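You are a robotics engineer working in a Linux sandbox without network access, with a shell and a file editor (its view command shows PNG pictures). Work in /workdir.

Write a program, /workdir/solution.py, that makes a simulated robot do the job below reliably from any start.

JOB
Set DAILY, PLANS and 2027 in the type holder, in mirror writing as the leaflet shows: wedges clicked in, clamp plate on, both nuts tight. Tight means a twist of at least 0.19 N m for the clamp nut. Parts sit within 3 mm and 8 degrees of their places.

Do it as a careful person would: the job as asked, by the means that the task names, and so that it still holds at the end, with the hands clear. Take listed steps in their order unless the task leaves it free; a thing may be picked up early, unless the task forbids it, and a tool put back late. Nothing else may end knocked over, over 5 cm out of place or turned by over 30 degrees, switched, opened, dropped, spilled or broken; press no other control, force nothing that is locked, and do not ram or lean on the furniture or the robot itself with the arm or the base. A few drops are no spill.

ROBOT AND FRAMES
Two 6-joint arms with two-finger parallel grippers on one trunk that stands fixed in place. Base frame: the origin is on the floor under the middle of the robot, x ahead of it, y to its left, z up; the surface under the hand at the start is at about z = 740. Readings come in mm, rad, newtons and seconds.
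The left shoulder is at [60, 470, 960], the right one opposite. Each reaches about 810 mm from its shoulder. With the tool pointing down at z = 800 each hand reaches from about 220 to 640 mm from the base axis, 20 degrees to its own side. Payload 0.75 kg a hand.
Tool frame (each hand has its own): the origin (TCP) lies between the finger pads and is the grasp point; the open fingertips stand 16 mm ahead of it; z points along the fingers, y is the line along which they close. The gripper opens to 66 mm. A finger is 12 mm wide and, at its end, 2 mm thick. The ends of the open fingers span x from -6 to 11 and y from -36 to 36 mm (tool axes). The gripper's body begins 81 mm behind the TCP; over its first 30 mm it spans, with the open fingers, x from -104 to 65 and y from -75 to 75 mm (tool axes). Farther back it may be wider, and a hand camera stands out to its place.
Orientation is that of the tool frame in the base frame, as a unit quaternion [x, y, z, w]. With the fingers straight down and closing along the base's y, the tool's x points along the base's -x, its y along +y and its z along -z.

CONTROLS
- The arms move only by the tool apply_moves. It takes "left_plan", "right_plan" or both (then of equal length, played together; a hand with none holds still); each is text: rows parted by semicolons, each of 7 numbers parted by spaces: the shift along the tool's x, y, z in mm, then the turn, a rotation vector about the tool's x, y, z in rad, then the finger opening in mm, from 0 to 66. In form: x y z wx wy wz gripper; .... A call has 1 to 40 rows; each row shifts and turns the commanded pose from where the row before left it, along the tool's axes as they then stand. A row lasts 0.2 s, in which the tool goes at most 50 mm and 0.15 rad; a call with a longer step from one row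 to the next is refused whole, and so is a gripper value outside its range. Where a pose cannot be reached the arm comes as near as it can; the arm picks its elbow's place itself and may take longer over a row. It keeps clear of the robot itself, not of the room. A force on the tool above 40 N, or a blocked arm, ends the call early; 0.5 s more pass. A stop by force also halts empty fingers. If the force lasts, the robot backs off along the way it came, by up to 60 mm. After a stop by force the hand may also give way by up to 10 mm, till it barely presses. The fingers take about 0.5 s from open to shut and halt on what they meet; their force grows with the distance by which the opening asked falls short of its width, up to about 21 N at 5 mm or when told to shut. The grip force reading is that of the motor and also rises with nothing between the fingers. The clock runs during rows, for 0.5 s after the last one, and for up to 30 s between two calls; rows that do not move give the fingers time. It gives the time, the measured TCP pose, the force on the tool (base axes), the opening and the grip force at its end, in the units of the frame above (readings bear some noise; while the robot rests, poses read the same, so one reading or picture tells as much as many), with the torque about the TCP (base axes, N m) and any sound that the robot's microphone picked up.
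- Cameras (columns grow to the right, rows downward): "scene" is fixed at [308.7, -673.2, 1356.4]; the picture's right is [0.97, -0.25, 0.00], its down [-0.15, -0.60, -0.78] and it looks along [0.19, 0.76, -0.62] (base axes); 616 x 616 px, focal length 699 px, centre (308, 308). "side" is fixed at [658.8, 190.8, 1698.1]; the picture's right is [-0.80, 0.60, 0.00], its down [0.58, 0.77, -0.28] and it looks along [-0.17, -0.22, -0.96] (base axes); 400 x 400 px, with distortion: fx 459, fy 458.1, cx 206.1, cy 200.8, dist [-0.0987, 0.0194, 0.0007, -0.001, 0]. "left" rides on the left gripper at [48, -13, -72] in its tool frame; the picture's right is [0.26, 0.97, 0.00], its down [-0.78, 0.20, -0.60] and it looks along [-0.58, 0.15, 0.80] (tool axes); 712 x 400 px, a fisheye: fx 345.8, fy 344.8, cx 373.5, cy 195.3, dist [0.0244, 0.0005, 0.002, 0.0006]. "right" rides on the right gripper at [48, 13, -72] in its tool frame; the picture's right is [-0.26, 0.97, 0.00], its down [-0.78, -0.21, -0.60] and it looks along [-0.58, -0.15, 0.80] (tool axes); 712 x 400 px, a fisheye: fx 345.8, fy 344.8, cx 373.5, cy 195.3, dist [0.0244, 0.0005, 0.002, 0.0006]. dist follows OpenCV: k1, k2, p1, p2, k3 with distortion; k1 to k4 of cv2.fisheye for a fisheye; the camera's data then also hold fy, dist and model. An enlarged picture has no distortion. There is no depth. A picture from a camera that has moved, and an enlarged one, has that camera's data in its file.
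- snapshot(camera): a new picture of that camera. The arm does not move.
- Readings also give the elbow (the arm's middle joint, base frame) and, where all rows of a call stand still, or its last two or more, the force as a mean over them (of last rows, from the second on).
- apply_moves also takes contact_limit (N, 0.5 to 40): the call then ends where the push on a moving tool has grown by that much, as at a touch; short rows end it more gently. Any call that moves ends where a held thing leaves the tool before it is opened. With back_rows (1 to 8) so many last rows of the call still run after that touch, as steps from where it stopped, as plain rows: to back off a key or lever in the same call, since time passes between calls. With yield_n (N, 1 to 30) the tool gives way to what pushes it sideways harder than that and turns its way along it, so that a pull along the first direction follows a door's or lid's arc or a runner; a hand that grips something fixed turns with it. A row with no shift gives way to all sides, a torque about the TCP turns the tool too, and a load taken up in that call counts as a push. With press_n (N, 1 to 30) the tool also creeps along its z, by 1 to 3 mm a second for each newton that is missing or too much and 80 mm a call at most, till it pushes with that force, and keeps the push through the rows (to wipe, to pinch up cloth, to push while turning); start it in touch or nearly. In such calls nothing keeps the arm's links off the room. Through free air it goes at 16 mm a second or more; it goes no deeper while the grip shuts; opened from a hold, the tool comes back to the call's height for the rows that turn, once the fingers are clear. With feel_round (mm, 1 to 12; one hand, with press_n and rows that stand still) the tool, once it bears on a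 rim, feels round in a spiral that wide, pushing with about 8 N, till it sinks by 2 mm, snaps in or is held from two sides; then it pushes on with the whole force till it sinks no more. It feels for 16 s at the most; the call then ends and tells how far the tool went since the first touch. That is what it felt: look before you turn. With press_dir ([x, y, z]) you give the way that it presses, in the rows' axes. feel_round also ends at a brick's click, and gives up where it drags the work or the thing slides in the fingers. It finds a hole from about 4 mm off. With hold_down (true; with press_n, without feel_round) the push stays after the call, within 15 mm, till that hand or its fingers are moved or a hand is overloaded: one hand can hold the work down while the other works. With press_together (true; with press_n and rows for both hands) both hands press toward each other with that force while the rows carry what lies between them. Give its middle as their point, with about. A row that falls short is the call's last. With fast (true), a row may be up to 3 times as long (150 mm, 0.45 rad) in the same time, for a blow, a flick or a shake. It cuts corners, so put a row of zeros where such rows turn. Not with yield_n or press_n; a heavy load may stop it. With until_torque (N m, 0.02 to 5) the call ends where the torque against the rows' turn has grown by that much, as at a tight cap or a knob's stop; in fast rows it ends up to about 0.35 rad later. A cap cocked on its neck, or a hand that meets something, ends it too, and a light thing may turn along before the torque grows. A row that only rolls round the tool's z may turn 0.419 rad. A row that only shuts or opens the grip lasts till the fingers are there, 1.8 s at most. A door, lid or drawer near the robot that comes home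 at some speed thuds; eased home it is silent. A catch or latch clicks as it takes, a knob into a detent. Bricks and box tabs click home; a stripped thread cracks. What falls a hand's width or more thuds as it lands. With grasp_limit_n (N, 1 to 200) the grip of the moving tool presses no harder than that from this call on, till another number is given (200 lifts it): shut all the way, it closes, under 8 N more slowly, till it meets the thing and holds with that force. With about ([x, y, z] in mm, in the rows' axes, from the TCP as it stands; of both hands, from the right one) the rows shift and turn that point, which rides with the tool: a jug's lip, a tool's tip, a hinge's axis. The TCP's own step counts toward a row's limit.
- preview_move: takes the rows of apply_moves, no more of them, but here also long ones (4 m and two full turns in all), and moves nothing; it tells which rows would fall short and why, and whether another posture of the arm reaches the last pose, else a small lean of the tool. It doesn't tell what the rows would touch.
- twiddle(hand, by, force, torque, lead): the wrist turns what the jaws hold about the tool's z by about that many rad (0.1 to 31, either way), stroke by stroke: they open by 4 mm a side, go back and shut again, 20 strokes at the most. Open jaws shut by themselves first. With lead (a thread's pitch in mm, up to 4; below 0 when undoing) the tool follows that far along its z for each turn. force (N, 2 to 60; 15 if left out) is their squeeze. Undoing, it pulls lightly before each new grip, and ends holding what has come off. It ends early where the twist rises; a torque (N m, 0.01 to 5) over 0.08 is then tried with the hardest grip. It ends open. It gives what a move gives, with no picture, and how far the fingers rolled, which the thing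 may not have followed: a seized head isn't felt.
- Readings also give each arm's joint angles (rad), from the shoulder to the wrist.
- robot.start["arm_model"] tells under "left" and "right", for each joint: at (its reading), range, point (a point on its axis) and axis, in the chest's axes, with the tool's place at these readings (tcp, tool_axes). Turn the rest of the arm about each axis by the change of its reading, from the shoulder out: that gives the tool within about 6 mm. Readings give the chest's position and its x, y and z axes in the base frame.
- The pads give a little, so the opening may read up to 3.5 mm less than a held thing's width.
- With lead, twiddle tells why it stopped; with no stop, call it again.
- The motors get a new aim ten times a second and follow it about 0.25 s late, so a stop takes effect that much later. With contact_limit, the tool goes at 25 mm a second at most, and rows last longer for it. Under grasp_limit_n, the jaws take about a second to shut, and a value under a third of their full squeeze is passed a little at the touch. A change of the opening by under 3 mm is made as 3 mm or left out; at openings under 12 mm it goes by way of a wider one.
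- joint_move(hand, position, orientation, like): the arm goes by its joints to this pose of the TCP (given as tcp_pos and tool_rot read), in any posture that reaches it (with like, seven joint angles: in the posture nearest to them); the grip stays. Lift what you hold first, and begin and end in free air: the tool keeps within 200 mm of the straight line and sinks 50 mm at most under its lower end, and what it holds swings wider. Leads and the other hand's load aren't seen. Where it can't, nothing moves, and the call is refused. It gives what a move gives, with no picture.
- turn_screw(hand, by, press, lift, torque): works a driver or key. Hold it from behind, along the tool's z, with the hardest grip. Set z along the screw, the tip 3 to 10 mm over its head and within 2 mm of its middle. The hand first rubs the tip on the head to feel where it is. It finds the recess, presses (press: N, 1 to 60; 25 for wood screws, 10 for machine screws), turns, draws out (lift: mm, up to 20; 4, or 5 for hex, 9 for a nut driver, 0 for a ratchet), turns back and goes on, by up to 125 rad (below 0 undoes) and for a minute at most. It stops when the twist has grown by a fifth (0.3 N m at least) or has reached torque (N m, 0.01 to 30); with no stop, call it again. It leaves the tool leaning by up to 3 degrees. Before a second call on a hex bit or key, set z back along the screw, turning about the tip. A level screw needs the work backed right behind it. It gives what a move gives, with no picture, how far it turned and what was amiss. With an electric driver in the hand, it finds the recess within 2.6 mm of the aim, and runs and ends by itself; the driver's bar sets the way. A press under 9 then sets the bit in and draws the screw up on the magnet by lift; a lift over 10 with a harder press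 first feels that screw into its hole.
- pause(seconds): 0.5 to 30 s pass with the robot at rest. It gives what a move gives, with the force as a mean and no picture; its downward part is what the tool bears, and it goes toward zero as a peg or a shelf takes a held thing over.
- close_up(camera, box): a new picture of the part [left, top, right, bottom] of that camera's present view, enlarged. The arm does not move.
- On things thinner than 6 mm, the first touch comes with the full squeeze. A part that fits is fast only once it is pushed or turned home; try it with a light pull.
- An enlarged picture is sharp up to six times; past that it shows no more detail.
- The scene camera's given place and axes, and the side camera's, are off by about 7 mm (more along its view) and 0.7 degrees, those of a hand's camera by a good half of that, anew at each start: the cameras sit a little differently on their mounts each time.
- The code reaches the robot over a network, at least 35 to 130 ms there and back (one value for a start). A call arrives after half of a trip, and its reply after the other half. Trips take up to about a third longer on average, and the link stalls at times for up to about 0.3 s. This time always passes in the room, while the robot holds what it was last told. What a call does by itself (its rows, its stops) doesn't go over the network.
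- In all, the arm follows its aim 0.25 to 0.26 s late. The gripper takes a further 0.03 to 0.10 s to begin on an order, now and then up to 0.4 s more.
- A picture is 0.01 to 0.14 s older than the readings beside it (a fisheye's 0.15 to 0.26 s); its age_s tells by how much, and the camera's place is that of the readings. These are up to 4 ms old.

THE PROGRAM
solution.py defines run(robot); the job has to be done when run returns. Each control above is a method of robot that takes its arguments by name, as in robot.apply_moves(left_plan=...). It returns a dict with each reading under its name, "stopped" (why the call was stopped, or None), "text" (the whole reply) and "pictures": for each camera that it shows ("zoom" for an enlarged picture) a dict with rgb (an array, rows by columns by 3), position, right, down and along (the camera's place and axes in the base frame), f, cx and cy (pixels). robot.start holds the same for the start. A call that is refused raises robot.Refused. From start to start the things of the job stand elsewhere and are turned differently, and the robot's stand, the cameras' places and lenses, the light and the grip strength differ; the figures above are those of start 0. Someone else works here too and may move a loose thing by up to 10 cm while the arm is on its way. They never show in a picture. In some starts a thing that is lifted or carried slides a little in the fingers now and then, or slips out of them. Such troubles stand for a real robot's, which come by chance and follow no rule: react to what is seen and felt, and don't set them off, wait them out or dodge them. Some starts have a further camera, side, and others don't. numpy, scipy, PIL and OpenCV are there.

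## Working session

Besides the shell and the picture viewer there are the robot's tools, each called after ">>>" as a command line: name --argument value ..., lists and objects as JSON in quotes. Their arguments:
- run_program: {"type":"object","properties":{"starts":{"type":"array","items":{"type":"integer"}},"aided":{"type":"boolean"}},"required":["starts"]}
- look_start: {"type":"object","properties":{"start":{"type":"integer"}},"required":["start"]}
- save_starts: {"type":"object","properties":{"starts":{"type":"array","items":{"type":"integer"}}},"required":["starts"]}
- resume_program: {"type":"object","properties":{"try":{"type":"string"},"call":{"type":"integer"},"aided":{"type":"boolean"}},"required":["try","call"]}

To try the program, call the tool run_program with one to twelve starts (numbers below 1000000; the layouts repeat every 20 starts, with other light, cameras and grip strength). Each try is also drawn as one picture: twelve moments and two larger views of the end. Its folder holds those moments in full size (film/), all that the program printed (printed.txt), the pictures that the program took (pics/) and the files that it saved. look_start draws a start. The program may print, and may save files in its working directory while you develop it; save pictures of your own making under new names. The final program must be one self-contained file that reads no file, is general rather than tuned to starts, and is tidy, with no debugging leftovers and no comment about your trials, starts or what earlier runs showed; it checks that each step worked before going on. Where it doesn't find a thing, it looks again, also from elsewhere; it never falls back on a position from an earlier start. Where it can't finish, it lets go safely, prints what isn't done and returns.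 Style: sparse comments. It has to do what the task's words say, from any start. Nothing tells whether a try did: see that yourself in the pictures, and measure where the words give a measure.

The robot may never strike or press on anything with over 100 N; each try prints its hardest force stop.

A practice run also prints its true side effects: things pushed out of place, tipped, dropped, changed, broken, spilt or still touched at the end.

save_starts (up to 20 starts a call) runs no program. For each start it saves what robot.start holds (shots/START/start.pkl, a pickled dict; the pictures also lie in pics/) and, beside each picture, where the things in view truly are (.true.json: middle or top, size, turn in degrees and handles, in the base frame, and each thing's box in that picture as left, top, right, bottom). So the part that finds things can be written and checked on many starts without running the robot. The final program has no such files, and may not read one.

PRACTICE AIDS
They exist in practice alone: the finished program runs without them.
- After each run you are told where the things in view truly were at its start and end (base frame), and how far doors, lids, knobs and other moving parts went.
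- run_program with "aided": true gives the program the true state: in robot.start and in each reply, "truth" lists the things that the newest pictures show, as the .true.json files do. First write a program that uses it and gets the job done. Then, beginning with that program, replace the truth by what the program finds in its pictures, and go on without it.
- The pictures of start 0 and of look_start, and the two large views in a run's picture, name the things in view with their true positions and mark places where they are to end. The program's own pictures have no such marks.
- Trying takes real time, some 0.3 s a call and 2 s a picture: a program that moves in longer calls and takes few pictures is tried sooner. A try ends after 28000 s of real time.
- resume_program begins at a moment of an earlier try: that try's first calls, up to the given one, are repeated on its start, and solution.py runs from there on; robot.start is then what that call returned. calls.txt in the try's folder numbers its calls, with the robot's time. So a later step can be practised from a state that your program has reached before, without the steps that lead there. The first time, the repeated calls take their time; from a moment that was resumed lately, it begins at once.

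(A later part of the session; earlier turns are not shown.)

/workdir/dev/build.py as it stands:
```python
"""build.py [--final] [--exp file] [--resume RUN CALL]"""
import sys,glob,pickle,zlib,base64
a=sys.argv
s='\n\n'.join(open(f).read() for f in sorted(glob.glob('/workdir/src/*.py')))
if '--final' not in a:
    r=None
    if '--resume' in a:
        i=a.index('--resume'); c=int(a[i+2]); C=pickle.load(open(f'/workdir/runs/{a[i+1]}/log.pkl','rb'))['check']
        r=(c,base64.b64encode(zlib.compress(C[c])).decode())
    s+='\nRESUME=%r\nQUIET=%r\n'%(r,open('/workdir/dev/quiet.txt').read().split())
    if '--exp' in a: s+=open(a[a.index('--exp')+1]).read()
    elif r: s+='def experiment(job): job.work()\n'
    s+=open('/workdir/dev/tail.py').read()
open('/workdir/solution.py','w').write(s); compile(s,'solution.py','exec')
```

```bash
cd /workdir && cat src/c_arm.py
```

```text
JOINTS = [0, 1, 3, 4, 5, 6]
SUBSETS = [np.array([k >> j & 1 for j in range(6)], bool) for k in range(1, 64)]
SCATTER = np.array([1.5, 2.0, 4.0, 3.0, 3.0, 3.0]) * 1e-3
LEARNING = np.array([0.5, 0.6, 0.3, 0.25, 0.25, 0.2])
STIFFNESS = np.array([43, 265, 227, 10.4, 37, 10.4])
STRAIGHT_ELBOW = 0.197
LOCAL_ERROR = spread(1.5, 1.5, 1.5, 0.008, 0.008, 0.008)
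MIDDLE = [173, 0, 573, 400]
FINGERTIPS = np.array([0, 0, TIP])


class Interrupted(Failed):
    pass


class Arm:
    """One arm: its kinematics, an estimate of where its hand truly is, and moves that allow for its friction."""

    def __init__(self, robot, side):
        self.robot, self.side, self.sign = robot, side, 1 if side == 'right' else -1
        model, chest = robot.start['arm_model'][side], np.array(robot.start['chest position'])
        self.at, self.limits = np.array(model['at'])[JOINTS], np.array(model['range'])[JOINTS]
        self.points, self.axes = np.array(model['point'])[JOINTS] + chest, np.array(model['axis'])[JOINTS]
        self.axes /= np.linalg.norm(self.axes, axis=1, keepdims=True)
        self.home = pose(Rotation.from_matrix(np.transpose(model['tool_axes'])).as_matrix(), model['tcp'] + chest)
        self.read(robot.start)
        self.command, self.asked = self.chain(self.q), self.opening
        self.mount = inv(self.command) @ stated_pose(robot.start['pictures'][side])
        # How far a joint's command has to lead it when it rises and when it falls.
        self.rising, self.falling = np.array([[6, -7, -2, 6, 2, 5], [-6, -38, -20, -2, -3, -5]]) * 1e-3
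        self.way = np.ones(6)
        # Joint offsets, the holder's place and yaw in the base frame, and a local error of the tool.
        self.state = np.r_[np.zeros(6), WORKSPACE, np.zeros(7)]
        self.cov = block_diag(spread(0.008, 0.008, 0.012, 0.03, 0.025, 0.04), spread(10, 10, 4, 0.03), LOCAL_ERROR)
        self.last_look = self.command
        self.part, self.held = None, None

    def read(self, reply):
        self.reply, self.opening = reply, reply[self.side + '_opening']
        q = np.array(reply[self.side + '_joint angles'])[JOINTS]
        T, J = self.chain(q, True)
        self.q = q + J[:3].T @ np.linalg.solve(J[:3] @ J[:3].T + 1e3 * np.eye(3), reply[self.side + '_tcp_pos'] - T[:3, 3])

    def chain(self, q, jacobian=False):
        T, axes, points = np.eye(4), [], []
        for axis, point, R in zip(self.axes, self.points, rotm(self.axes * (q - self.at)[:, None])):
            axes.append(T[:3, :3] @ axis)
            points.append(apply(T, point))
            T = T @ pose(R, point - R @ point)
        T = T @ self.home
        return (T, np.vstack([np.cross(axes, T[:3, 3] - points).T, np.transpose(axes)])) if jacobian else T

    def inverse(self, T, q):
        q, weight = np.array(q), np.array([1, 1, 1, 200, 200, 200.0])
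        for _ in range(40):
            now, J = self.chain(q, True)
            error, J = weight * np.r_[T[:3, 3] - now[:3, 3], rotv(T[:3, :3] @ now[:3, :3].T)], J * weight[:, None]
            if np.abs(error).max() < 0.005:
                break
            step = np.linalg.solve(J.T @ J + 4 * np.eye(6), J.T @ error)
            q += step * min(1, 0.3 / np.abs(step).max())
            q[2] = max(q[2], STRAIGHT_ELBOW + 0.02)
        return q

    def tool_at(self, q, state=None):
        state = self.state if state is None else state
        return inv(flat(*state[6:10])) @ self.chain(q + state[:6]) @ twist(state[10:])

    @property
    def tool(self):
        return self.tool_at(self.q)

    def solve(self, goal, near=None):
        T, offsets = flat(*self.state[6:10]) @ goal @ inv(twist(self.state[10:])), self.state[:6]
        if near is not None:
            return self.inverse(T, near + offsets) - offsets
        x, y = (T[:3, 3] - 200 * T[:3, 2] - self.points[0])[:2]
        waist, roll = self.axes[0, 2] * (np.arctan2(y, x) + np.array([0, np.pi - heading_of(T)]))
        q = self.inverse(T, [waist, 0.6, 1.2, 0, 1.2, roll]) - offsets
        return np.r_[q[:5], wrap(q[5])]

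    def room(self, goal):
        """How far the arm is from being stretched, from a joint's limit and from a straight wrist (rad)."""
        q = self.solve(goal)
        if np.abs(untwist(inv(goal) @ self.tool_at(q))).max() > 0.1:
            return -1.0
        limit = np.minimum(q - self.limits[:, 0], self.limits[:, 1] - q).min()
        return min(q[2] - STRAIGHT_ELBOW, 3 * limit + 0.25, q[4] + 0.2)

    def send(self, commands, **options):
        rows = []
        for T in commands:
            whole = untwist(inv(self.command) @ T)
            n = int(max(np.linalg.norm(whole[:3]) / 49, np.linalg.norm(whole[3:]) / 0.148)) + 1
            for k in range(n):
                row = np.round(untwist(inv(self.command) @ T) / (n - k), 5)
                self.command = self.command @ twist(row)
                rows.append(' '.join('%.5f' % v for v in row) + ' %.1f' % self.asked)
        for k in range(0, len(rows), 40):
            self.read(self.robot.apply_moves(**{self.side + '_plan': '; '.join(rows[k:k + 40])}, **options))
            if self.reply['stopped'] or 'out of reach' in self.reply['text']:
                self.command = self.chain(self.at_ease())
                raise Interrupted(self.reply['stopped'] or 'a pose was out of reach')

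    def load(self, q):
        """Sag and friction of the two joints at the shoulder grow with the hand's distance from it."""
        lever = np.linalg.norm((self.chain(q)[:3, 3] - self.points[0])[:2]) / 600
        return np.array([lever, lever, 1, 1, 1, 1])

    def at_ease(self):
        return self.q + (self.rising + self.falling) / 2 * self.load(self.q)

    def anchor(self):
        """Makes the commanded pose known exactly, by one absolute move on the spot."""
        q = self.at_ease()
        self.command = self.chain(q)
        orientation = Rotation.from_matrix(self.command[:3, :3]).as_quat()
        self.read(self.robot.joint_move(hand=self.side, position=self.command[:3, 3].tolist(),
                                        orientation=orientation.tolist(), like=np.insert(q, 2, 0).tolist()))

    def follow(self, path, still=0, push=None):
        """Plays joint angles as rows. Against something, push gives the joints' further leads at the end;
        in free air, what is left of the error corrects the usual leads."""
        if (np.abs(path - self.limits.mean(1)) > np.ptp(self.limits, axis=1) / 2).any():
            raise Failed('a pose is out of reach')
        band = (self.rising - self.falling) / 4
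        lead = (self.inverse(self.command, self.q) - self.q) / self.load(self.q)
        lead = np.clip(lead, self.falling + band, self.rising - band)
        commands, before, moved = [], self.q, np.zeros(6, bool)
        for k, q in enumerate(path, 1):
            moving = np.abs(q - before) > 2e-5
            self.way = np.where(moving, np.sign(q - before), self.way)
            lead = np.where(moving, np.where(self.way > 0, self.rising, self.falling), lead)
            commands.append(self.chain(q + lead * self.load(q) + (0 if push is None else push * k / len(path))))
            before, moved = q, moved | moving
        self.send(commands + commands[-1:] * still)
        if push is None:
            change = moved * np.clip(LEARNING * (path[-1] - self.q), -0.008, 0.008)
            self.rising = self.rising + change * (self.way > 0)
            self.falling = self.falling + change * (self.way < 0)
            crossed = np.maximum(self.falling + 0.003 - self.rising, 0)
            self.rising, self.falling = self.rising + crossed * (self.way < 0), self.falling - crossed * (self.way > 0)

    def line(self, q, goal, pace):
        """Joint angles that take the TCP along a straight line while the wrist's joints turn evenly."""
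        start, change = self.tool_at(q)[:3, 3], self.solve(goal) - q
        way = goal[:3, 3] - start
        n = int(max(np.linalg.norm(way) / pace, np.abs(change).max() / 0.1)) + 3
        shares = [s * s * (3 - 2 * s) for s in np.arange(1, n + 1) / n]
        return [self.solve(pose(self.tool_at(q + s * change)[:3, :3], start + s * way), q + s * change) for s in shares]

    def go(self, *goals, pace=22.0):
        path = [self.q]
        for goal in goals:
            path += self.line(path[-1], goal, pace)
        self.follow(path[1:], 1)

    def miss(self, goal, point, q=None):
        now = self.tool if q is None else self.tool_at(q)
        return np.r_[apply(goal, point) - apply(now, point), np.degrees(rotv(goal[:3, :3] @ now[:3, :3].T))]

    def leads_for(self, force, point):
        T, J = self.chain(self.q + self.state[:6], True)
        force = rotm([0, 0, self.state[9]]) @ force
        return J.T @ np.r_[force, np.cross(T[:3, :3] @ point, force)] / 1000 / STIFFNESS

    def step(self, goal, point, tolerance, force=None):
        """A short move by those joints that are worth moving; tolerance is in mm and degrees at the point.
        A move that is to touch something names the force (N) that the point adds."""
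        exact = self.solve(goal, self.q)
        J = np.stack([self.miss(goal, point, exact + 1e-3 * e) for e in np.eye(6)], 1) * 1e3 / np.c_[tolerance]
        options = []
        for subset in SUBSETS:
            q = self.q.copy()
            q[subset] = exact[subset] - np.linalg.lstsq(J[:, subset], J[:, ~subset] @ (q - exact)[~subset], None)[0]
            scatter = subset * SCATTER * np.where((q - self.q) * self.way < 0, 1.6, 1)
            options.append((np.square(J @ (q - exact)).sum() + np.square(J * scatter).sum(), q))
        change = min(options, key=lambda option: option[0])[1] - self.q
        n = int(np.clip(max(np.abs(change).max() / 0.016, np.linalg.norm(force or 0) / 4), 2, 7)) + 1
        self.follow([self.q + change * k / n for k in range(1, n + 1)], 0, force and self.leads_for(force, point))

    def settle(self, goal, point, tolerance, tries=5):
        for _ in range(tries):
            if (np.abs(self.miss(goal, point)) <= tolerance).all():
                break
            self.step(goal, point, tolerance)
        return np.abs(self.miss(goal, point) / tolerance).max()

    def grip(self, opening):
        self.asked = opening
        self.send([self.command] * 2)

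    def roll(self, angle, pace, opening=None, **options):
        """Rolls the hand about its own axis, after any change of the grip. True if the call was stopped."""
        n, before, changing = int(abs(angle) / pace) + 1, self.q[5], opening is not None
        self.asked = opening if changing else self.asked
        rows = ['0 0 0 0 0 %.5f %.1f' % (a, self.asked) for a in [0] * 2 * changing + [angle / n] * n]
        self.read(self.robot.apply_moves(**{self.side + '_plan': '; '.join(rows)}, **options))
        if self.reply['stopped']:
            angle = np.sign(angle) * abs(self.q[5] - before)
        self.command = self.command @ flat(0, 0, 0, angle)
        return bool(self.reply['stopped'])

    def look(self, box=None):
        reply = self.robot.close_up(camera=self.side, box=box) if box else self.robot.snapshot(camera=self.side)
        picture, now = reply['pictures']['zoom' if box else self.side], self.chain(self.q)
        moved = untwist(inv(self.last_look) @ now)
        kept = np.exp(-0.03 - np.linalg.norm(moved[:3]) / 150 - np.linalg.norm(moved[3:]) / 0.6)
        scale = np.r_[np.ones(10), np.full(6, kept)]
        self.state, self.cov, self.last_look = self.state * scale, self.cov * np.outer(scale, scale), now
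        self.cov[6:, 6:] += block_diag(spread(0.3, 0.3, 0, 0.002), (1 - kept ** 2) * LOCAL_ERROR)
        view = View(picture, self.tool @ self.mount)
        view.cover_fingers(self.tool, self.opening)
        return view

    def register(self, view, outlines):
        """Corrects the estimate of the hand's pose by outlines of known place; False if they don't fit the view."""
        steps = np.diag(np.sqrt(np.diag(self.cov))) * 0.01
        J = np.stack([untwist(self.tool @ inv(self.tool_at(self.q, self.state + s))) / s.sum() for s in steps], 1)
        expected = J @ self.cov @ J.T
        per_mm = view.picture['f'] / view.camera[2, 3]
        fits = [view.fit(outlines, np.eye(4), 4 * expected, int(per_mm * mm) + 2)
                for mm in ((4, 10) if np.trace(expected[:2, :2]) < 30 else (10, 18))]
        T, cov, count, share = max(fits, key=lambda fit: fit[2])
        if count < 60 or share < 0.4:
            return False
        gain = self.cov @ J.T @ np.linalg.inv(expected + 6 * cov + spread(0.15, 0.15, 0.3, 0.006, 0.006, 0.002))
        self.state = self.state + gain @ untwist(T)
        self.cov = (np.eye(16) - gain @ J) @ self.cov
        view.camera = self.tool @ self.mount
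        return True

    def calibrate(self, view):
        """Finds the camera's true place on the hand from the two fingertips against a bright ground."""
        self.mount = inv(self.chain(self.q)) @ stated_pose(view.picture)
        view.camera = self.tool @ self.mount
        dark = cv2.GaussianBlur(view.picture['rgb'].max(2), (0, 0), 1)
        level = np.percentile(dark[view.covered > 0], 30)
        dark = (dark < level + 0.2 * (np.median(dark[view.covered == 0]) - level)).astype(np.uint8)
        labels = cv2.connectedComponents(cv2.morphologyEx(dark, cv2.MORPH_OPEN, np.ones((5, 5), np.uint8)))[1]
        tips, found = np.array([(6, s * (self.opening / 2 + 0.2), TIP) for s in (-1, 1)]), []
        for s, tip in zip((-1, 1), tips):
            rows, columns = np.nonzero(labels == view.sample(labels, view.pixels([tip + [-3, 6 * s, -26]], self.tool), 0))
            k = (rows + 0.5 * s * columns).argmin()
            found.append((columns[k], rows[k]))
        fit = least_squares(lambda d: (view.pixels(tips - d, self.tool) - found).ravel(), np.zeros(3))
        if np.abs(fit.fun).max() > 6 or np.linalg.norm(fit.x) > 12:
            return False
        self.mount = shift(*fit.x) @ self.mount
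        view.camera = self.tool @ self.mount
        return True
```

```bash
cd /workdir && cat src/d_job.py
```

```text
TYPE = [KINDS[name] for name in GLYPHS]
FAMILIES = (TYPE, [KINDS['wedge']], [KINDS['nut']], [KINDS['plate']])
TRAVEL_HEIGHT = 92.0
FINE = np.array([0.8, 0.8, 1.2, 1.5, 1.0, 1.0])
FAIR = np.array([1.5, 1.5, 2.5, 2.0, 2.0, 2.0])
TOUCH = (0, 0, 0)
PLATE_PLACE = flat(0, -56.7, BED, -np.pi / 2)
NUT_SEAT = BED + 4
TIGHT = 0.19


class Part:
    def __init__(self, kind, T):
        self.kind, self.pose, self.fitted, self.landmark = kind, T, False, None

    @property
    def xy(self):
        return self.pose[:2, 3]


def grasp(heading, lean, ahead, height, at=(0, 0)):
    """A tool pose in a part's frame, with the fingertips at a height and a little ahead of a point."""
    a = np.radians(heading)
    return tips_at([at[0] + ahead * np.cos(a), at[1] + ahead * np.sin(a), height], leaning(heading, lean))


class Job:
    def __init__(self, robot):
        self.robot = robot
        self.right, self.left = Arm(robot, 'right'), Arm(robot, 'left')
        self.parts, self.rows = [], [[] for _ in ROWS]

    def other(self, arm):
        return self.left if arm is self.right else self.right

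    # Getting about and seeing

    def viewpoint(self, arm, x, y, z):
        return tips_at([x, y, z], leaning(90 * arm.sign, 33))

    def travel(self, arm, goal):
        """Up, across and down to a pose of the tool."""
        now = arm.tool
        height = max(TRAVEL_HEIGHT, min(now[2, 3], goal[2, 3]))
        arm.go(*[shift(z=height - T[2, 3]) @ T for T in (now, goal) if T[2, 3] < height - 3], goal)

    def park(self, arm):
        goal = self.viewpoint(arm, -70, -290 * arm.sign, 140)
        if np.linalg.norm(arm.tool[:3, 3] - goal[:3, 3]) > 40:
            self.travel(arm, goal)
            arm.anchor()

    def look(self, arm, box=None):
        view = arm.look(box)
        for part in self.parts:
            if part.fitted:
                view.cover(part.kind.corners(1.5), part.pose, FITTED)
        if arm.part:
            view.cover(arm.part.kind.corners(3), arm.tool @ arm.held, HELD)
        return view

    def register(self, arm, view):
        return arm.register(view, [HOLDER] + [part.landmark for part in self.parts if part.landmark])

    def check(self, arm):
        """Takes the hand's pose from the holder, and that of what it holds from the same picture."""
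        view = self.look(arm)
        known = self.register(arm, view)
        if arm.part:
            kind = arm.part.kind
            turn = 0.03 if kind.period > 1 else 0.001
            T, alike = view.locate(kind, arm.tool @ arm.held, spread(2, 2, 3, 0.03, 0.02, turn), 6)
            if alike < kind.enough:
                raise Failed('%s is not in the hand as it was taken' % kind.name)
            arm.held = inv(arm.tool) @ T
        if not known:
            raise Failed('the holder is not where it was')
        return view

    def take_bearings(self, arm):
        self.park(self.other(arm))
        for x, y in ((-10, -30), (-40, 40), (-30, -110), (50, -80), (-100, 0)):
            self.travel(arm, self.viewpoint(arm, x, y * arm.sign, 170))
            found = arm.look().find_holder([x, y * arm.sign])
            if found is None:
                continue
            holder = flat(*arm.state[6:10]) @ found
            arm.state[6:10] = *holder[:3, 3], yaw_of(holder)
            arm.asked = 44
            arm.go(self.viewpoint(arm, 0, -15 * arm.sign, 100))
            if arm.calibrate(arm.look([243, 20, 503, 280])) and self.register(arm, self.look(arm)):
                return
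        raise Failed('the type holder was not found')

    def note(self, view, centre, half):
        for family in FAMILIES:
            for kind, T, _ in view.detect(family, centre, half):
                if T[0, 3] < 195:
                    self.parts = [p for p in self.parts if p.fitted or np.linalg.norm(p.xy - T[:2, 3]) > 15]
                    self.parts.append(Part(kind, flat(*T[:2, 3], 0, yaw_of(T))))

    def survey(self, arm):
        arm.asked = 66
        for x, y in ((-12, 190), (-12, 285), (115, 215)):
            self.travel(arm, self.viewpoint(arm, x, -y * arm.sign, 150))
            self.note(arm.look(MIDDLE), [x, -y * arm.sign], 150)

    def measure(self, view, part):
        """Where a fitted part lies, or None if it isn't seen at its place."""
        T, alike = view.locate(part.kind, part.pose, spread(2, 2, 2, 0.01, 0.01, 0.04), 8)
        return T if alike > part.kind.enough else None

    # Taking and letting go

    def loose(self, name):
        return min((p for p in self.parts if p.kind.name == name and not p.fitted), key=lambda p: p.xy[1])

    def pick(self, arm, part, local, opening, width, depth_tolerance=1.5):
        kind = part.kind
        self.park(self.other(arm))
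        arm.asked = opening
        self.travel(arm, shift(z=max(32, 50 - apply(local, FINGERTIPS)[2])) @ part.pose @ local)
        view = self.check(arm) if part.fitted else self.look(arm)
        turn = 0.05 if kind.period > 1 else 0.001
        T, alike = view.locate(kind, part.pose, spread(3, 3, 5, 0.01, 0.01, turn), 8 if part.fitted else 20)
        if alike < kind.enough + 0.1:
            raise Failed('%s is not where it was' % kind.name)
        part.pose = flat(*T[:2, 3], FLOOR if part.fitted else T[2, 3], yaw_of(T))
        goal = part.pose @ local
        arm.settle(shift(z=20) @ goal, FINGERTIPS, FAIR * 1.3, 3)
        arm.step(shift(z=3) @ goal, FINGERTIPS, FAIR)
        arm.settle(goal, FINGERTIPS, np.array([1.4, 1.4, depth_tolerance, 2, 2, 2]), 4)
        held = inv(arm.tool) @ part.pose
        arm.grip(0)
        if not width - 4.5 < arm.opening < width + 1.5:
            raise Failed('no grip on %s' % kind.name)
        if kind.name not in ('nut', 'plate'):
            across = held[:3, 0] * np.sign(held[1, 0])
            held[:3, :3] = rotm(np.cross(across, [0, 1, 0])) @ held[:3, :3]
        middle = apply(held, [*(KNOB if kind.name == 'plate' else (0, 0)), apply(local, FINGERTIPS)[2]])
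        arm.part, arm.held, part.fitted, part.landmark = part, shift(y=-middle[1]) @ held, False, None

    def release(self, arm, T, opening, rise=35):
        part = arm.part
        arm.grip(opening)
        arm.part, part.pose, part.fitted = None, T, True
        arm.go(shift(z=rise) @ arm.tool, pace=10)

    # The channels

    def lower_into_channel(self, arm, x, y, nudge=0.0):
        """Dips one edge of the held part into the channel, brings it to the rail and levels the part there.
        With a nudge, the part comes down that far short of y and first finds what stands ahead of it."""
        def tilted(dx, dy, z):
            return shift(x - CHANNEL + dx, y + dy, z) @ twist([0, 0, 0, 0, -0.12, 0]) @ shift(x=12.5) @ inv(arm.held)

        def edge():
            return apply(arm.held, [-12.5, 0, 0])
        self.travel(arm, tilted(3.5, -nudge, 56))
        self.check(arm)
        arm.settle(tilted(3.5, -nudge, 49), edge(), FAIR * [1.3, 1.3, 2, 1, 1, 1], 3)
        arm.settle(tilted(3.5, -nudge, 27), edge(), FAIR, 2)
        self.check(arm)
        arm.settle(tilted(3.5, -nudge, 23.5), edge(), FINE * [1.5, 2, 1.4, 1.5, 1.5, 1.2], 4)
        ahead, force = (1.0, (0, 0.5, 0)) if nudge else (0, TOUCH)
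        if nudge:
            arm.step(tilted(3.5, ahead, 23.5), edge(), FAIR, force)
        arm.step(tilted(3, ahead, 16.5), edge(), FAIR, force)
        arm.step(tilted(-1, ahead, 16), edge(), FAIR, force)
        arm.step(flat(x - 1.5, y + ahead, FLOOR) @ inv(arm.held), edge(), FINE, force)
        self.check(arm)
        if (arm.tool @ arm.held)[2, 3] > FLOOR + 5:
            raise Failed('%s did not go into its channel' % arm.part.kind.name)

    def place_of(self, index, k):
        widths = [KINDS[name].size[1] for name in ROWS[index][1][::-1]]
        return Y_END - sum(widths[:k]) - widths[k] / 2

    def slide(self, arm, index):
        """Pushes the held block, the last of its row, toward the closed end as far as the arm reaches; lets it go."""
        x, row, bottom = ROWS[index][0], self.rows[index], arm.held[:3, 3]

        def at(y):
            return flat(x, y, FLOOR - 1) @ inv(arm.held)

        def now():
            return (arm.tool @ arm.held)[1, 3]
        home = self.place_of(index, len(row) - 1)
        goal = next((y for y in np.arange(home, now(), -1.0) if arm.room(at(y)) > 0.4), now())
        for _ in range(8):
            if now() > goal - 4:
                break
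            arm.step(at(min(now() + 14, goal)), bottom, FAIR, (0, 0.5, 0))
        for _ in range(3 if goal == home else 0):
            arm.step(at(home + 1.5), bottom, FAIR, (0, 1.5, 0))
            if now() > home - 0.8:
                break
        self.check(arm)
        T = arm.tool @ arm.held
        if T[2, 3] > FLOOR + 6 or abs(T[0, 3] - x) > 2.5:
            raise Failed('%s came out of its channel' % arm.part.kind.name)
        self.release(arm, flat(x, T[1, 3], FLOOR), 34)
        for k in range(len(row) - 2, -1, -1):
            packed = row[k + 1].xy[1] + (row[k].kind.size[1] + row[k + 1].kind.size[1]) / 2
            row[k].pose = flat(x, min(max(row[k].xy[1], packed), self.place_of(index, k)), FLOOR)

    def close_row(self, index):
        """Takes the last block again where it stands, and slides the row shut with it."""
        part, x = self.rows[index][-1], ROWS[index][0]
        ends = part.pose, flat(x, self.place_of(index, len(self.rows[index]) - 1), FLOOR)
        options = [(arm, grasp(90 * arm.sign, 35, 3, 18)) for arm in (self.left, self.right)]
        arm, local = max(options, key=lambda o: (min(o[0].room(ends[0] @ o[1]), 0.4), o[0].room(ends[1] @ o[1])))
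        self.pick(arm, part, local, 36, 25)
        self.slide(arm, index)

    def slot(self, arm, index, kind, local):
        row, x, half = self.rows[index], ROWS[index][0], kind.size[1] / 2
        top = row[-1].xy[1] - row[-1].kind.size[1] / 2 - (6 if arm is self.right else 9) if row else Y_END - 7
        return next((y for y in np.arange(top - half, Y_STOP + half + 5, -1.0) if arm.room(flat(x, y, FLOOR) @ local) > 0.44), None)

    def set_type(self, index, name):
        part = self.loose(name)
        arm = self.right if part.xy[1] < 0 else self.left
        local = grasp(90 * arm.sign, 33, 3, 18)
        if self.slot(arm, index, part.kind, local) is None:
            self.close_row(index)
        y = self.slot(arm, index, part.kind, local)
        if y is None:
            raise Failed('there is no room for %s' % name)
        part.pose = flat(*part.xy, 0, wrap(yaw_of(part.pose), part.kind.period))
        self.pick(arm, part, local, 46, 25)
        self.lower_into_channel(arm, ROWS[index][0], y)
        self.rows[index].append(part)
        self.slide(arm, index)
        return arm

    def finish_row(self, arm, index):
        """Checks that every block of a row stands in its place, and makes the row a landmark."""
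        x, row = ROWS[index][0], self.rows[index]
        for _ in range(3):
            arm.asked = 66
            self.travel(arm, self.viewpoint(arm, x, 10 if arm is self.left else -15, 105))
            view = self.check(arm)
            poses = [self.measure(view, part) for part in row]
            if any(T is None for T in poses):
                raise Failed('a block of %s is not in its place' % ROWS[index][1])
            for part, T in zip(row, poses):
                part.pose = flat(*T[:2, 3], FLOOR, yaw_of(T))
            if row[-1].xy[1] > self.place_of(index, len(row) - 1) - 1.2:
                for part in row:
                    part.landmark = Edges(apply(part.pose, part.kind.segments), 4, 'light', FITTED)
                return
            self.close_row(index)
            self.park(self.other(arm))
        raise Failed('%s could not be pushed together' % ROWS[index][1])

    def set_wedge(self, index):
        arm, part, last = self.right, self.loose('wedge'), self.rows[index][-1]
        x, y = ROWS[index][0], last.xy[1] - last.kind.size[1] / 2 - 11
        part.pose = flat(*part.xy, 0, wrap(yaw_of(part.pose), np.pi))
        self.pick(arm, part, grasp(90, 30, 1.5, 9.5), 44, 25, 1.2)
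        self.lower_into_channel(arm, x, y, 3.5)
        self.release(arm, flat(x, y - 0.5, FLOOR), 34, 30)
        self.press_wedge(arm, part)

    def press_wedge(self, arm, part):
        corner = FINGERTIPS + [-5, 0, 0]

        def at(z):
            return pose(R, np.r_[part.xy - [0, 1], z] - R @ corner)
        for heading, lean in ((90, 10), (70, 12), (60, 15), (60, 18), (60, 22)):
            R = leaning(heading, lean)
            if arm.room(at(BED)) > 0.55:
                break
        arm.asked = 0
        arm.go(at(58))
        self.check(arm)
        arm.settle(at(49), corner, FAIR, 2)
        arm.settle(at(37), corner, FAIR * [1, 1, 1, 1.5, 1.5, 2], 3)
        for force in (3, 10, 18, 26, 32):
            arm.step(at(BED - 1), corner, FAIR, (0, 0, -force))
            if 'click' in arm.reply['text']:
                break
        arm.go(at(62), pace=10)
        self.check(arm)

    # The clamp

    def set_plate(self):
        arm, part = self.left, self.loose('plate')

        def merit(local):
            ends = part.pose @ local, PLATE_PLACE @ local
            return min(arm.room(T) for T in ends) - 0.3 * (np.ptp([arm.solve(T)[5] for T in ends]) > np.pi)
        self.pick(arm, part, max((grasp(h, 28, 3.5, 9, KNOB) for h in range(-20, 110, 3)), key=merit), 36, 14)

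        def at(z):
            return shift(z=z - BED) @ PLATE_PLACE @ inv(arm.held)

        def between_holes():
            return apply(arm.held, [14, 0, 0])
        arm.go(shift(z=70) @ arm.tool, at(75), at(60))
        for _ in range(6):
            self.check(arm)
            arm.settle(at(47), between_holes(), FAIR, 2)
            self.check(arm)
            arm.settle(at(43.5), between_holes(), np.array([0.7, 0.7, 1.5, 1.2, 1.2, 0.6]))
            for z in (37, 30, BED):
                arm.step(at(z), between_holes(), FINE, TOUCH)
            self.check(arm)
            if (arm.tool @ arm.held)[2, 3] < BED + 5:
                break
            arm.step(at(47), between_holes(), FAIR, TOUCH)
        else:
            raise Failed('the plate did not go over the studs')
        self.release(arm, PLATE_PLACE, 30, 50)
        T = self.measure(self.check(arm), part)
        if T is None or np.linalg.norm(T[:3, 3] - PLATE_PLACE[:3, 3]) > 2.5:
            raise Failed('the plate does not lie in its place')
        part.pose = flat(*T[:2, 3], BED, yaw_of(T))
        part.landmark = Edges(apply(part.pose, part.kind.segments[:4]), 2.5, 'green', FITTED)

    def start_nut(self, stud):
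        arm, part = self.right, self.loose('nut')
        part.pose = flat(*part.xy)
        self.pick(arm, part, grasp(58, 24, 2, 4.5), 46, 24, 1.2)

        def at(z):
            return flat(*stud, z) @ inv(arm.held)
        self.travel(arm, at(60))
        for _ in range(6):
            self.check(arm)
            arm.settle(at(47), arm.held[:3, 3], FAIR, 2)
            self.check(arm)
            arm.settle(at(43), arm.held[:3, 3], np.array([0.5, 0.5, 1.2, 1.5, 1.5, 3]))
            for z in (39, 36):
                arm.step(at(z), arm.held[:3, 3], FINE * [0.6, 0.6, 1, 1, 1.5, 3], TOUCH)
            self.check(arm)
            T = arm.tool @ arm.held
            if T[2, 3] < STUD_TOP - 1 and np.linalg.norm(T[:2, 3] - stud) < 1.5:
                break
            arm.step(at(46), arm.held[:3, 3], FAIR, TOUCH)
        else:
            raise Failed('the nut did not go onto its stud')
        self.release(arm, flat(*stud, STUD_TOP - 2), 36, 30)
        return part

    def tighten(self, part):
        """Runs a nut down by rolling the wrist. Where the hand has to lean, it does so along the line of the grip."""
        arm, stroke = self.right, 2.4
        x, y = (apply(flat(*arm.state[6:10]), part.pose[:3, 3]) - arm.points[0])[:2]
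        for lean in range(15):
            R = leaning(np.degrees(np.arctan2(y, x) - arm.state[9]), lean) @ rotm([0, 0, np.pi / 2 - stroke / 2])
            if arm.room(tips_at(part.pose[:3, 3], R)) > 0.4:
                break
        tolerance = np.array([1.3, 1.3, 1.6, 2, 2, 8])

        def aim():
            T, alike = self.look(arm).locate(part.kind, nut, spread(2, 2, 4, 0.02, 0.02, 0.001), 6)
            if alike < part.kind.enough:
                raise Failed('a nut is off its stud')
            return flat(*T[:3, 3])

        def at(rise=0):
            return tips_at([*nut[:2, 3], max(nut[2, 3] + 2, NUT_SEAT + 3) + rise], R)
        nut, free = part.pose, []
        arm.go(at(35), at(24))
        self.check(arm)
        nut = aim()
        arm.settle(at(13), FINGERTIPS, FAIR, 3)
        for k in range(26):
            arm.settle(at(), FINGERTIPS, tolerance, 3)
            if k % 4 == 0:
                nut = aim()
                arm.settle(at(), FINGERTIPS, tolerance, 3)
            arm.grip(0)
            if arm.roll(stroke, 0.2, until_torque=0.12):
                break
            free.append(arm.reply['right_moment'][2])
            arm.roll(-stroke, 0.4, 34)
            nut = shift(z=-0.5) @ nut
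        else:
            raise Failed('a nut did not run down')
        for _ in range(3):
            arm.grip(34)
            arm.anchor()
            arm.settle(at() @ flat(0, 0, 0, 0.8), FINGERTIPS, tolerance, 3)
            arm.grip(0)
            twists = []
            for _ in range(6):
                arm.roll(0.09, 0.035)
                twists.append(STIFFNESS[5] * (arm.inverse(arm.command, arm.q) - arm.q)[5])
            say('twists', np.round(np.array(twists) * 1000), np.round(np.array(free) * 100))
        arm.grip(36)
        part.pose = flat(*part.xy, NUT_SEAT)
        arm.go(shift(z=40) @ arm.tool, pace=10)

    def set_up(self):
        for arm in (self.left, self.right):
            arm.anchor()
        for arm in (self.left, self.right):
            self.take_bearings(arm)
            self.survey(arm)

    def set_row(self, index):
        arm = self.right
        for name in ROWS[index][1][::-1][len(self.rows[index]):]:
            arm = self.set_type(index, name)
        if not self.rows[index][-1].landmark:
            self.finish_row(arm, index)

    def work(self):
        if not self.parts:
            self.set_up()
        for index in range(3):
            self.set_row(index)
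        for index in range(sum(p.fitted for p in self.parts if p.kind.name == 'wedge'), 3):
            self.set_wedge(index)
        if not any(p.fitted for p in self.parts if p.kind.name == 'plate'):
            self.set_plate()
        for stud in STUDS[sum(p.fitted for p in self.parts if p.kind.name == 'nut'):]:
            self.tighten(self.start_nut(stud))
        self.park(self.right)


def run(robot):
    try:
        Job(robot).work()
    except (Failed, robot.Refused) as trouble:
        print('Not done:', trouble)
```

```bash
cd /workdir && cat dev/quiet.txt && cat dev/show.py dev/ld.py dev/off.py && python3 dev/build.py && ls runs
```

```text
other viewpoint travel look note slot park check work register measure loose place_of set_row
# show.py RUN cols scale calls...   (negative scale: no overlay)
exec(open('/workdir/dev/ld.py').read())
r=Run(sys.argv[1]); sc=float(sys.argv[3]); ims=[]
for c in map(int,sys.argv[4:]):
    if c in r.by.get('look',{}) and sc>0: im=draw(r.view(c),sc=sc)
    else: im=cv2.resize(r.pic(c)['rgb'],None,fx=abs(sc),fy=abs(sc),interpolation=cv2.INTER_AREA if abs(sc)<1 else cv2.INTER_CUBIC)
    cv2.putText(im,str(c),(4,18),0,0.6,(255,255,255),2); ims.append(im)
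sheet(ims,int(sys.argv[2]))
import sys,pickle,time,glob,json,os
from PIL import Image
for _f in sorted(glob.glob('/workdir/src/*.py')): exec(compile(open(_f).read(),_f,'exec'))
np.set_printoptions(precision=1,suppress=True,linewidth=200,floatmode='fixed')
class Run:
    def __init__(s,name):
        s.dir=glob.glob('/workdir/runs/%s*'%name)[0]; D=pickle.load(open(s.dir+'/log.pkl','rb')); s.log,s.check=D['log'],D['check']
        fs=[f for f in sorted(glob.glob(s.dir+'/pics/*.png'),key=lambda f:int(os.path.basename(f).split('_')[0])) if not os.path.basename(f).startswith('000_')]
        cs=[e[1] for e in s.log if e[0]=='call' and e[2] in('snapshot','close_up')]
        s.file=dict(zip(cs[::-1],fs[::-1])); s.by={}
        for e in s.log: s.by.setdefault(e[0],{})[e[1]]=e
    def pic(s,c):
        f=s.file[c]; p=json.load(open(f[:-4]+'.json')); p['rgb']=np.array(Image.open(f).convert('RGB')); return p
    def view(s,c,reg=True):
        L=s.by['look'][c][3]; R=s.by.get('reg',{}).get(c)
        v=View(s.pic(c),(R[3] if R and reg else L)['camera'].copy())
        if R and R[3]['covered'].size!=v.covered.size//8: v.covered=cv2.imdecode(R[3]['covered'],0)
        else: v.cover_fingers(L['camera']@inv(L['mount']),L['opening'])
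        return v
def draw(v,items=None,sc=1.0,mask=True):
    im=v.picture['rgb'].copy()
    if mask: im[cv2.morphologyEx(v.covered,cv2.MORPH_GRADIENT,np.ones((2,2),np.uint8))>0]=(0,0,255)
    im=cv2.resize(im,None,fx=sc,fy=sc,interpolation=cv2.INTER_CUBIC)
    if items is None: items=[(HOLDER.X[HOLDER.in_sight(v.camera[:3,3])],np.eye(4))]
    for X,T in items:
        for u in v.pixels(X,T):
            if np.abs(u).max()<3000: cv2.circle(im,tuple(int(round(a)) for a in ((u+.5)*sc-.5)*8),6,(0,255,0),-1,cv2.LINE_AA,3)
    return im
def sheet(ims,cols=2,out='/tmp/m.png'):
    h=max(i.shape[0] for i in ims); w=max(i.shape[1] for i in ims); W=np.zeros((h*-(-len(ims)//cols),w*cols,3),np.uint8)
    for k,i in enumerate(ims): W[k//cols*h:k//cols*h+i.shape[0],k%cols*w:k%cols*w+i.shape[1]]=i
    Image.fromarray(W).save(out)
exec(open('/workdir/dev/ld.py').read())
import zlib, base64
RESUME=None; QUIET=[]
_t=open('/workdir/dev/tail.py').read()
exec(_t[_t.index('def dump(job)'):_t.index('def mark(name)')])
class Fake:
    def __init__(s,start): s.start=start
def offline(run,call):
    r=Run(run); c=max(k for k,e in r.by['call'].items() if k<=call and 'left_opening' in e[4])
    return r,load(r.check[call],Fake(r.by['call'][c][4]))
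002_start13
003_start0
004_start0
004_start15
004_start7
005_start0
006_start1
007_start1
008_start0
009_start0
010_start0
011_start0
012_start0
013_start0
014_start0
015_start0
016_start0
017_start0
018_start0
```

View /workdir/start0/pics/000_scene.png

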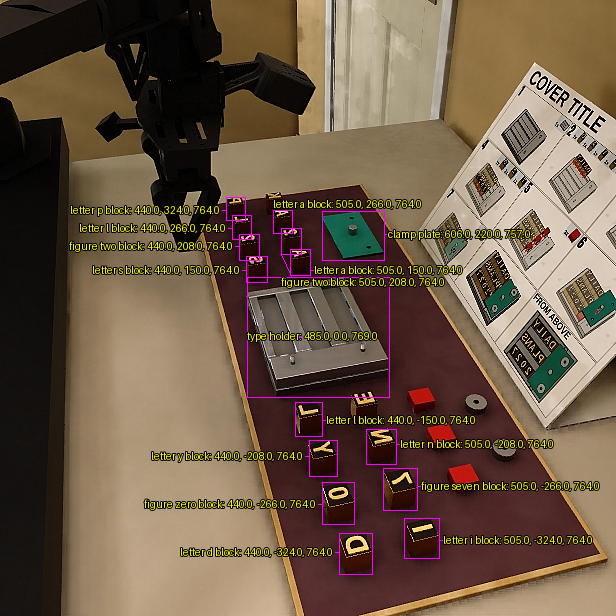

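>>> run_program --starts '[0]'

```text
start 0: the program ran to its end; ended at 214 s after 139 calls; force stops 0; side effects: none; picture: runs/019_start0/film.png
truly, at the start (base frame, mm): type holder middle [485.0, 0.0, 769.0], turned -90.0 degrees; letter y block middle [440.0, -208.0, 764.0], turned -90.0 degrees; letter l block middle [440.0, 266.0, 764.0], turned -90.0 degrees; letter i block middle [505.0, -324.0, 764.0], turned -90.0 degrees; letter a block middle [505.0, 150.0, 764.0], turned -90.0 degrees; letter d block middle [440.0, -324.0, 764.0], turned -90.0 degrees; letter s block middle [440.0, 150.0, 764.0], turned -90.0 degrees; letter n block middle [505.0, -208.0, 764.0], turned -90.0 degrees; letter a block middle [505.0, 266.0, 764.0], turned -90.0 degrees; letter l block middle [440.0, -150.0, 764.0], turned -90.0 degrees; letter p block middle [440.0, 324.0, 764.0], turned -90.0 degrees; figure seven block middle [505.0, -266.0, 764.0], turned -90.0 degrees; figure two block middle [505.0, 208.0, 764.0], turned -90.0 degrees; figure zero block middle [440.0, -266.0, 764.0], turned -90.0 degrees; figure two block middle [440.0, 208.0, 764.0], turned -90.0 degrees; clamp plate middle [606.0, 220.0, 757.0], turned 0.0 degrees
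truly, at the end (base frame, mm): type holder middle [485.0, 0.0, 769.0], turned -90.0 degrees; letter y block middle [530.0, 71.0, 776.0], turned -90.0 degrees; letter l block middle [440.0, 266.0, 764.0], turned -90.0 degrees; letter i block middle [530.0, 31.0, 776.0], turned -90.0 degrees; letter a block middle [530.0, 11.0, 776.0], turned -90.0 degrees; letter d block middle [527.0, -328.0, 764.0], turned -91.0 degrees; letter s block middle [440.0, 150.0, 764.0], turned -90.0 degrees; letter n block middle [505.0, -208.0, 764.0], turned -90.0 degrees; letter a block middle [505.0, 266.0, 764.0], turned -90.0 degrees; letter l block middle [531.0, 51.0, 776.0], turned -90.0 degrees; letter p block middle [440.0, 324.0, 764.0], turned -90.0 degrees; figure seven block middle [505.0, -266.0, 764.0], turned -90.0 degrees; figure two block middle [505.0, 208.0, 764.0], turned -90.0 degrees; figure zero block middle [440.0, -266.0, 764.0], turned -90.0 degrees; figure two block middle [440.0, 208.0, 764.0], turned -90.0 degrees; clamp plate middle [606.0, 220.0, 757.0], turned 0.0 degrees
Not done: D is not where it was
calls 139 real 594 cpu 12
```

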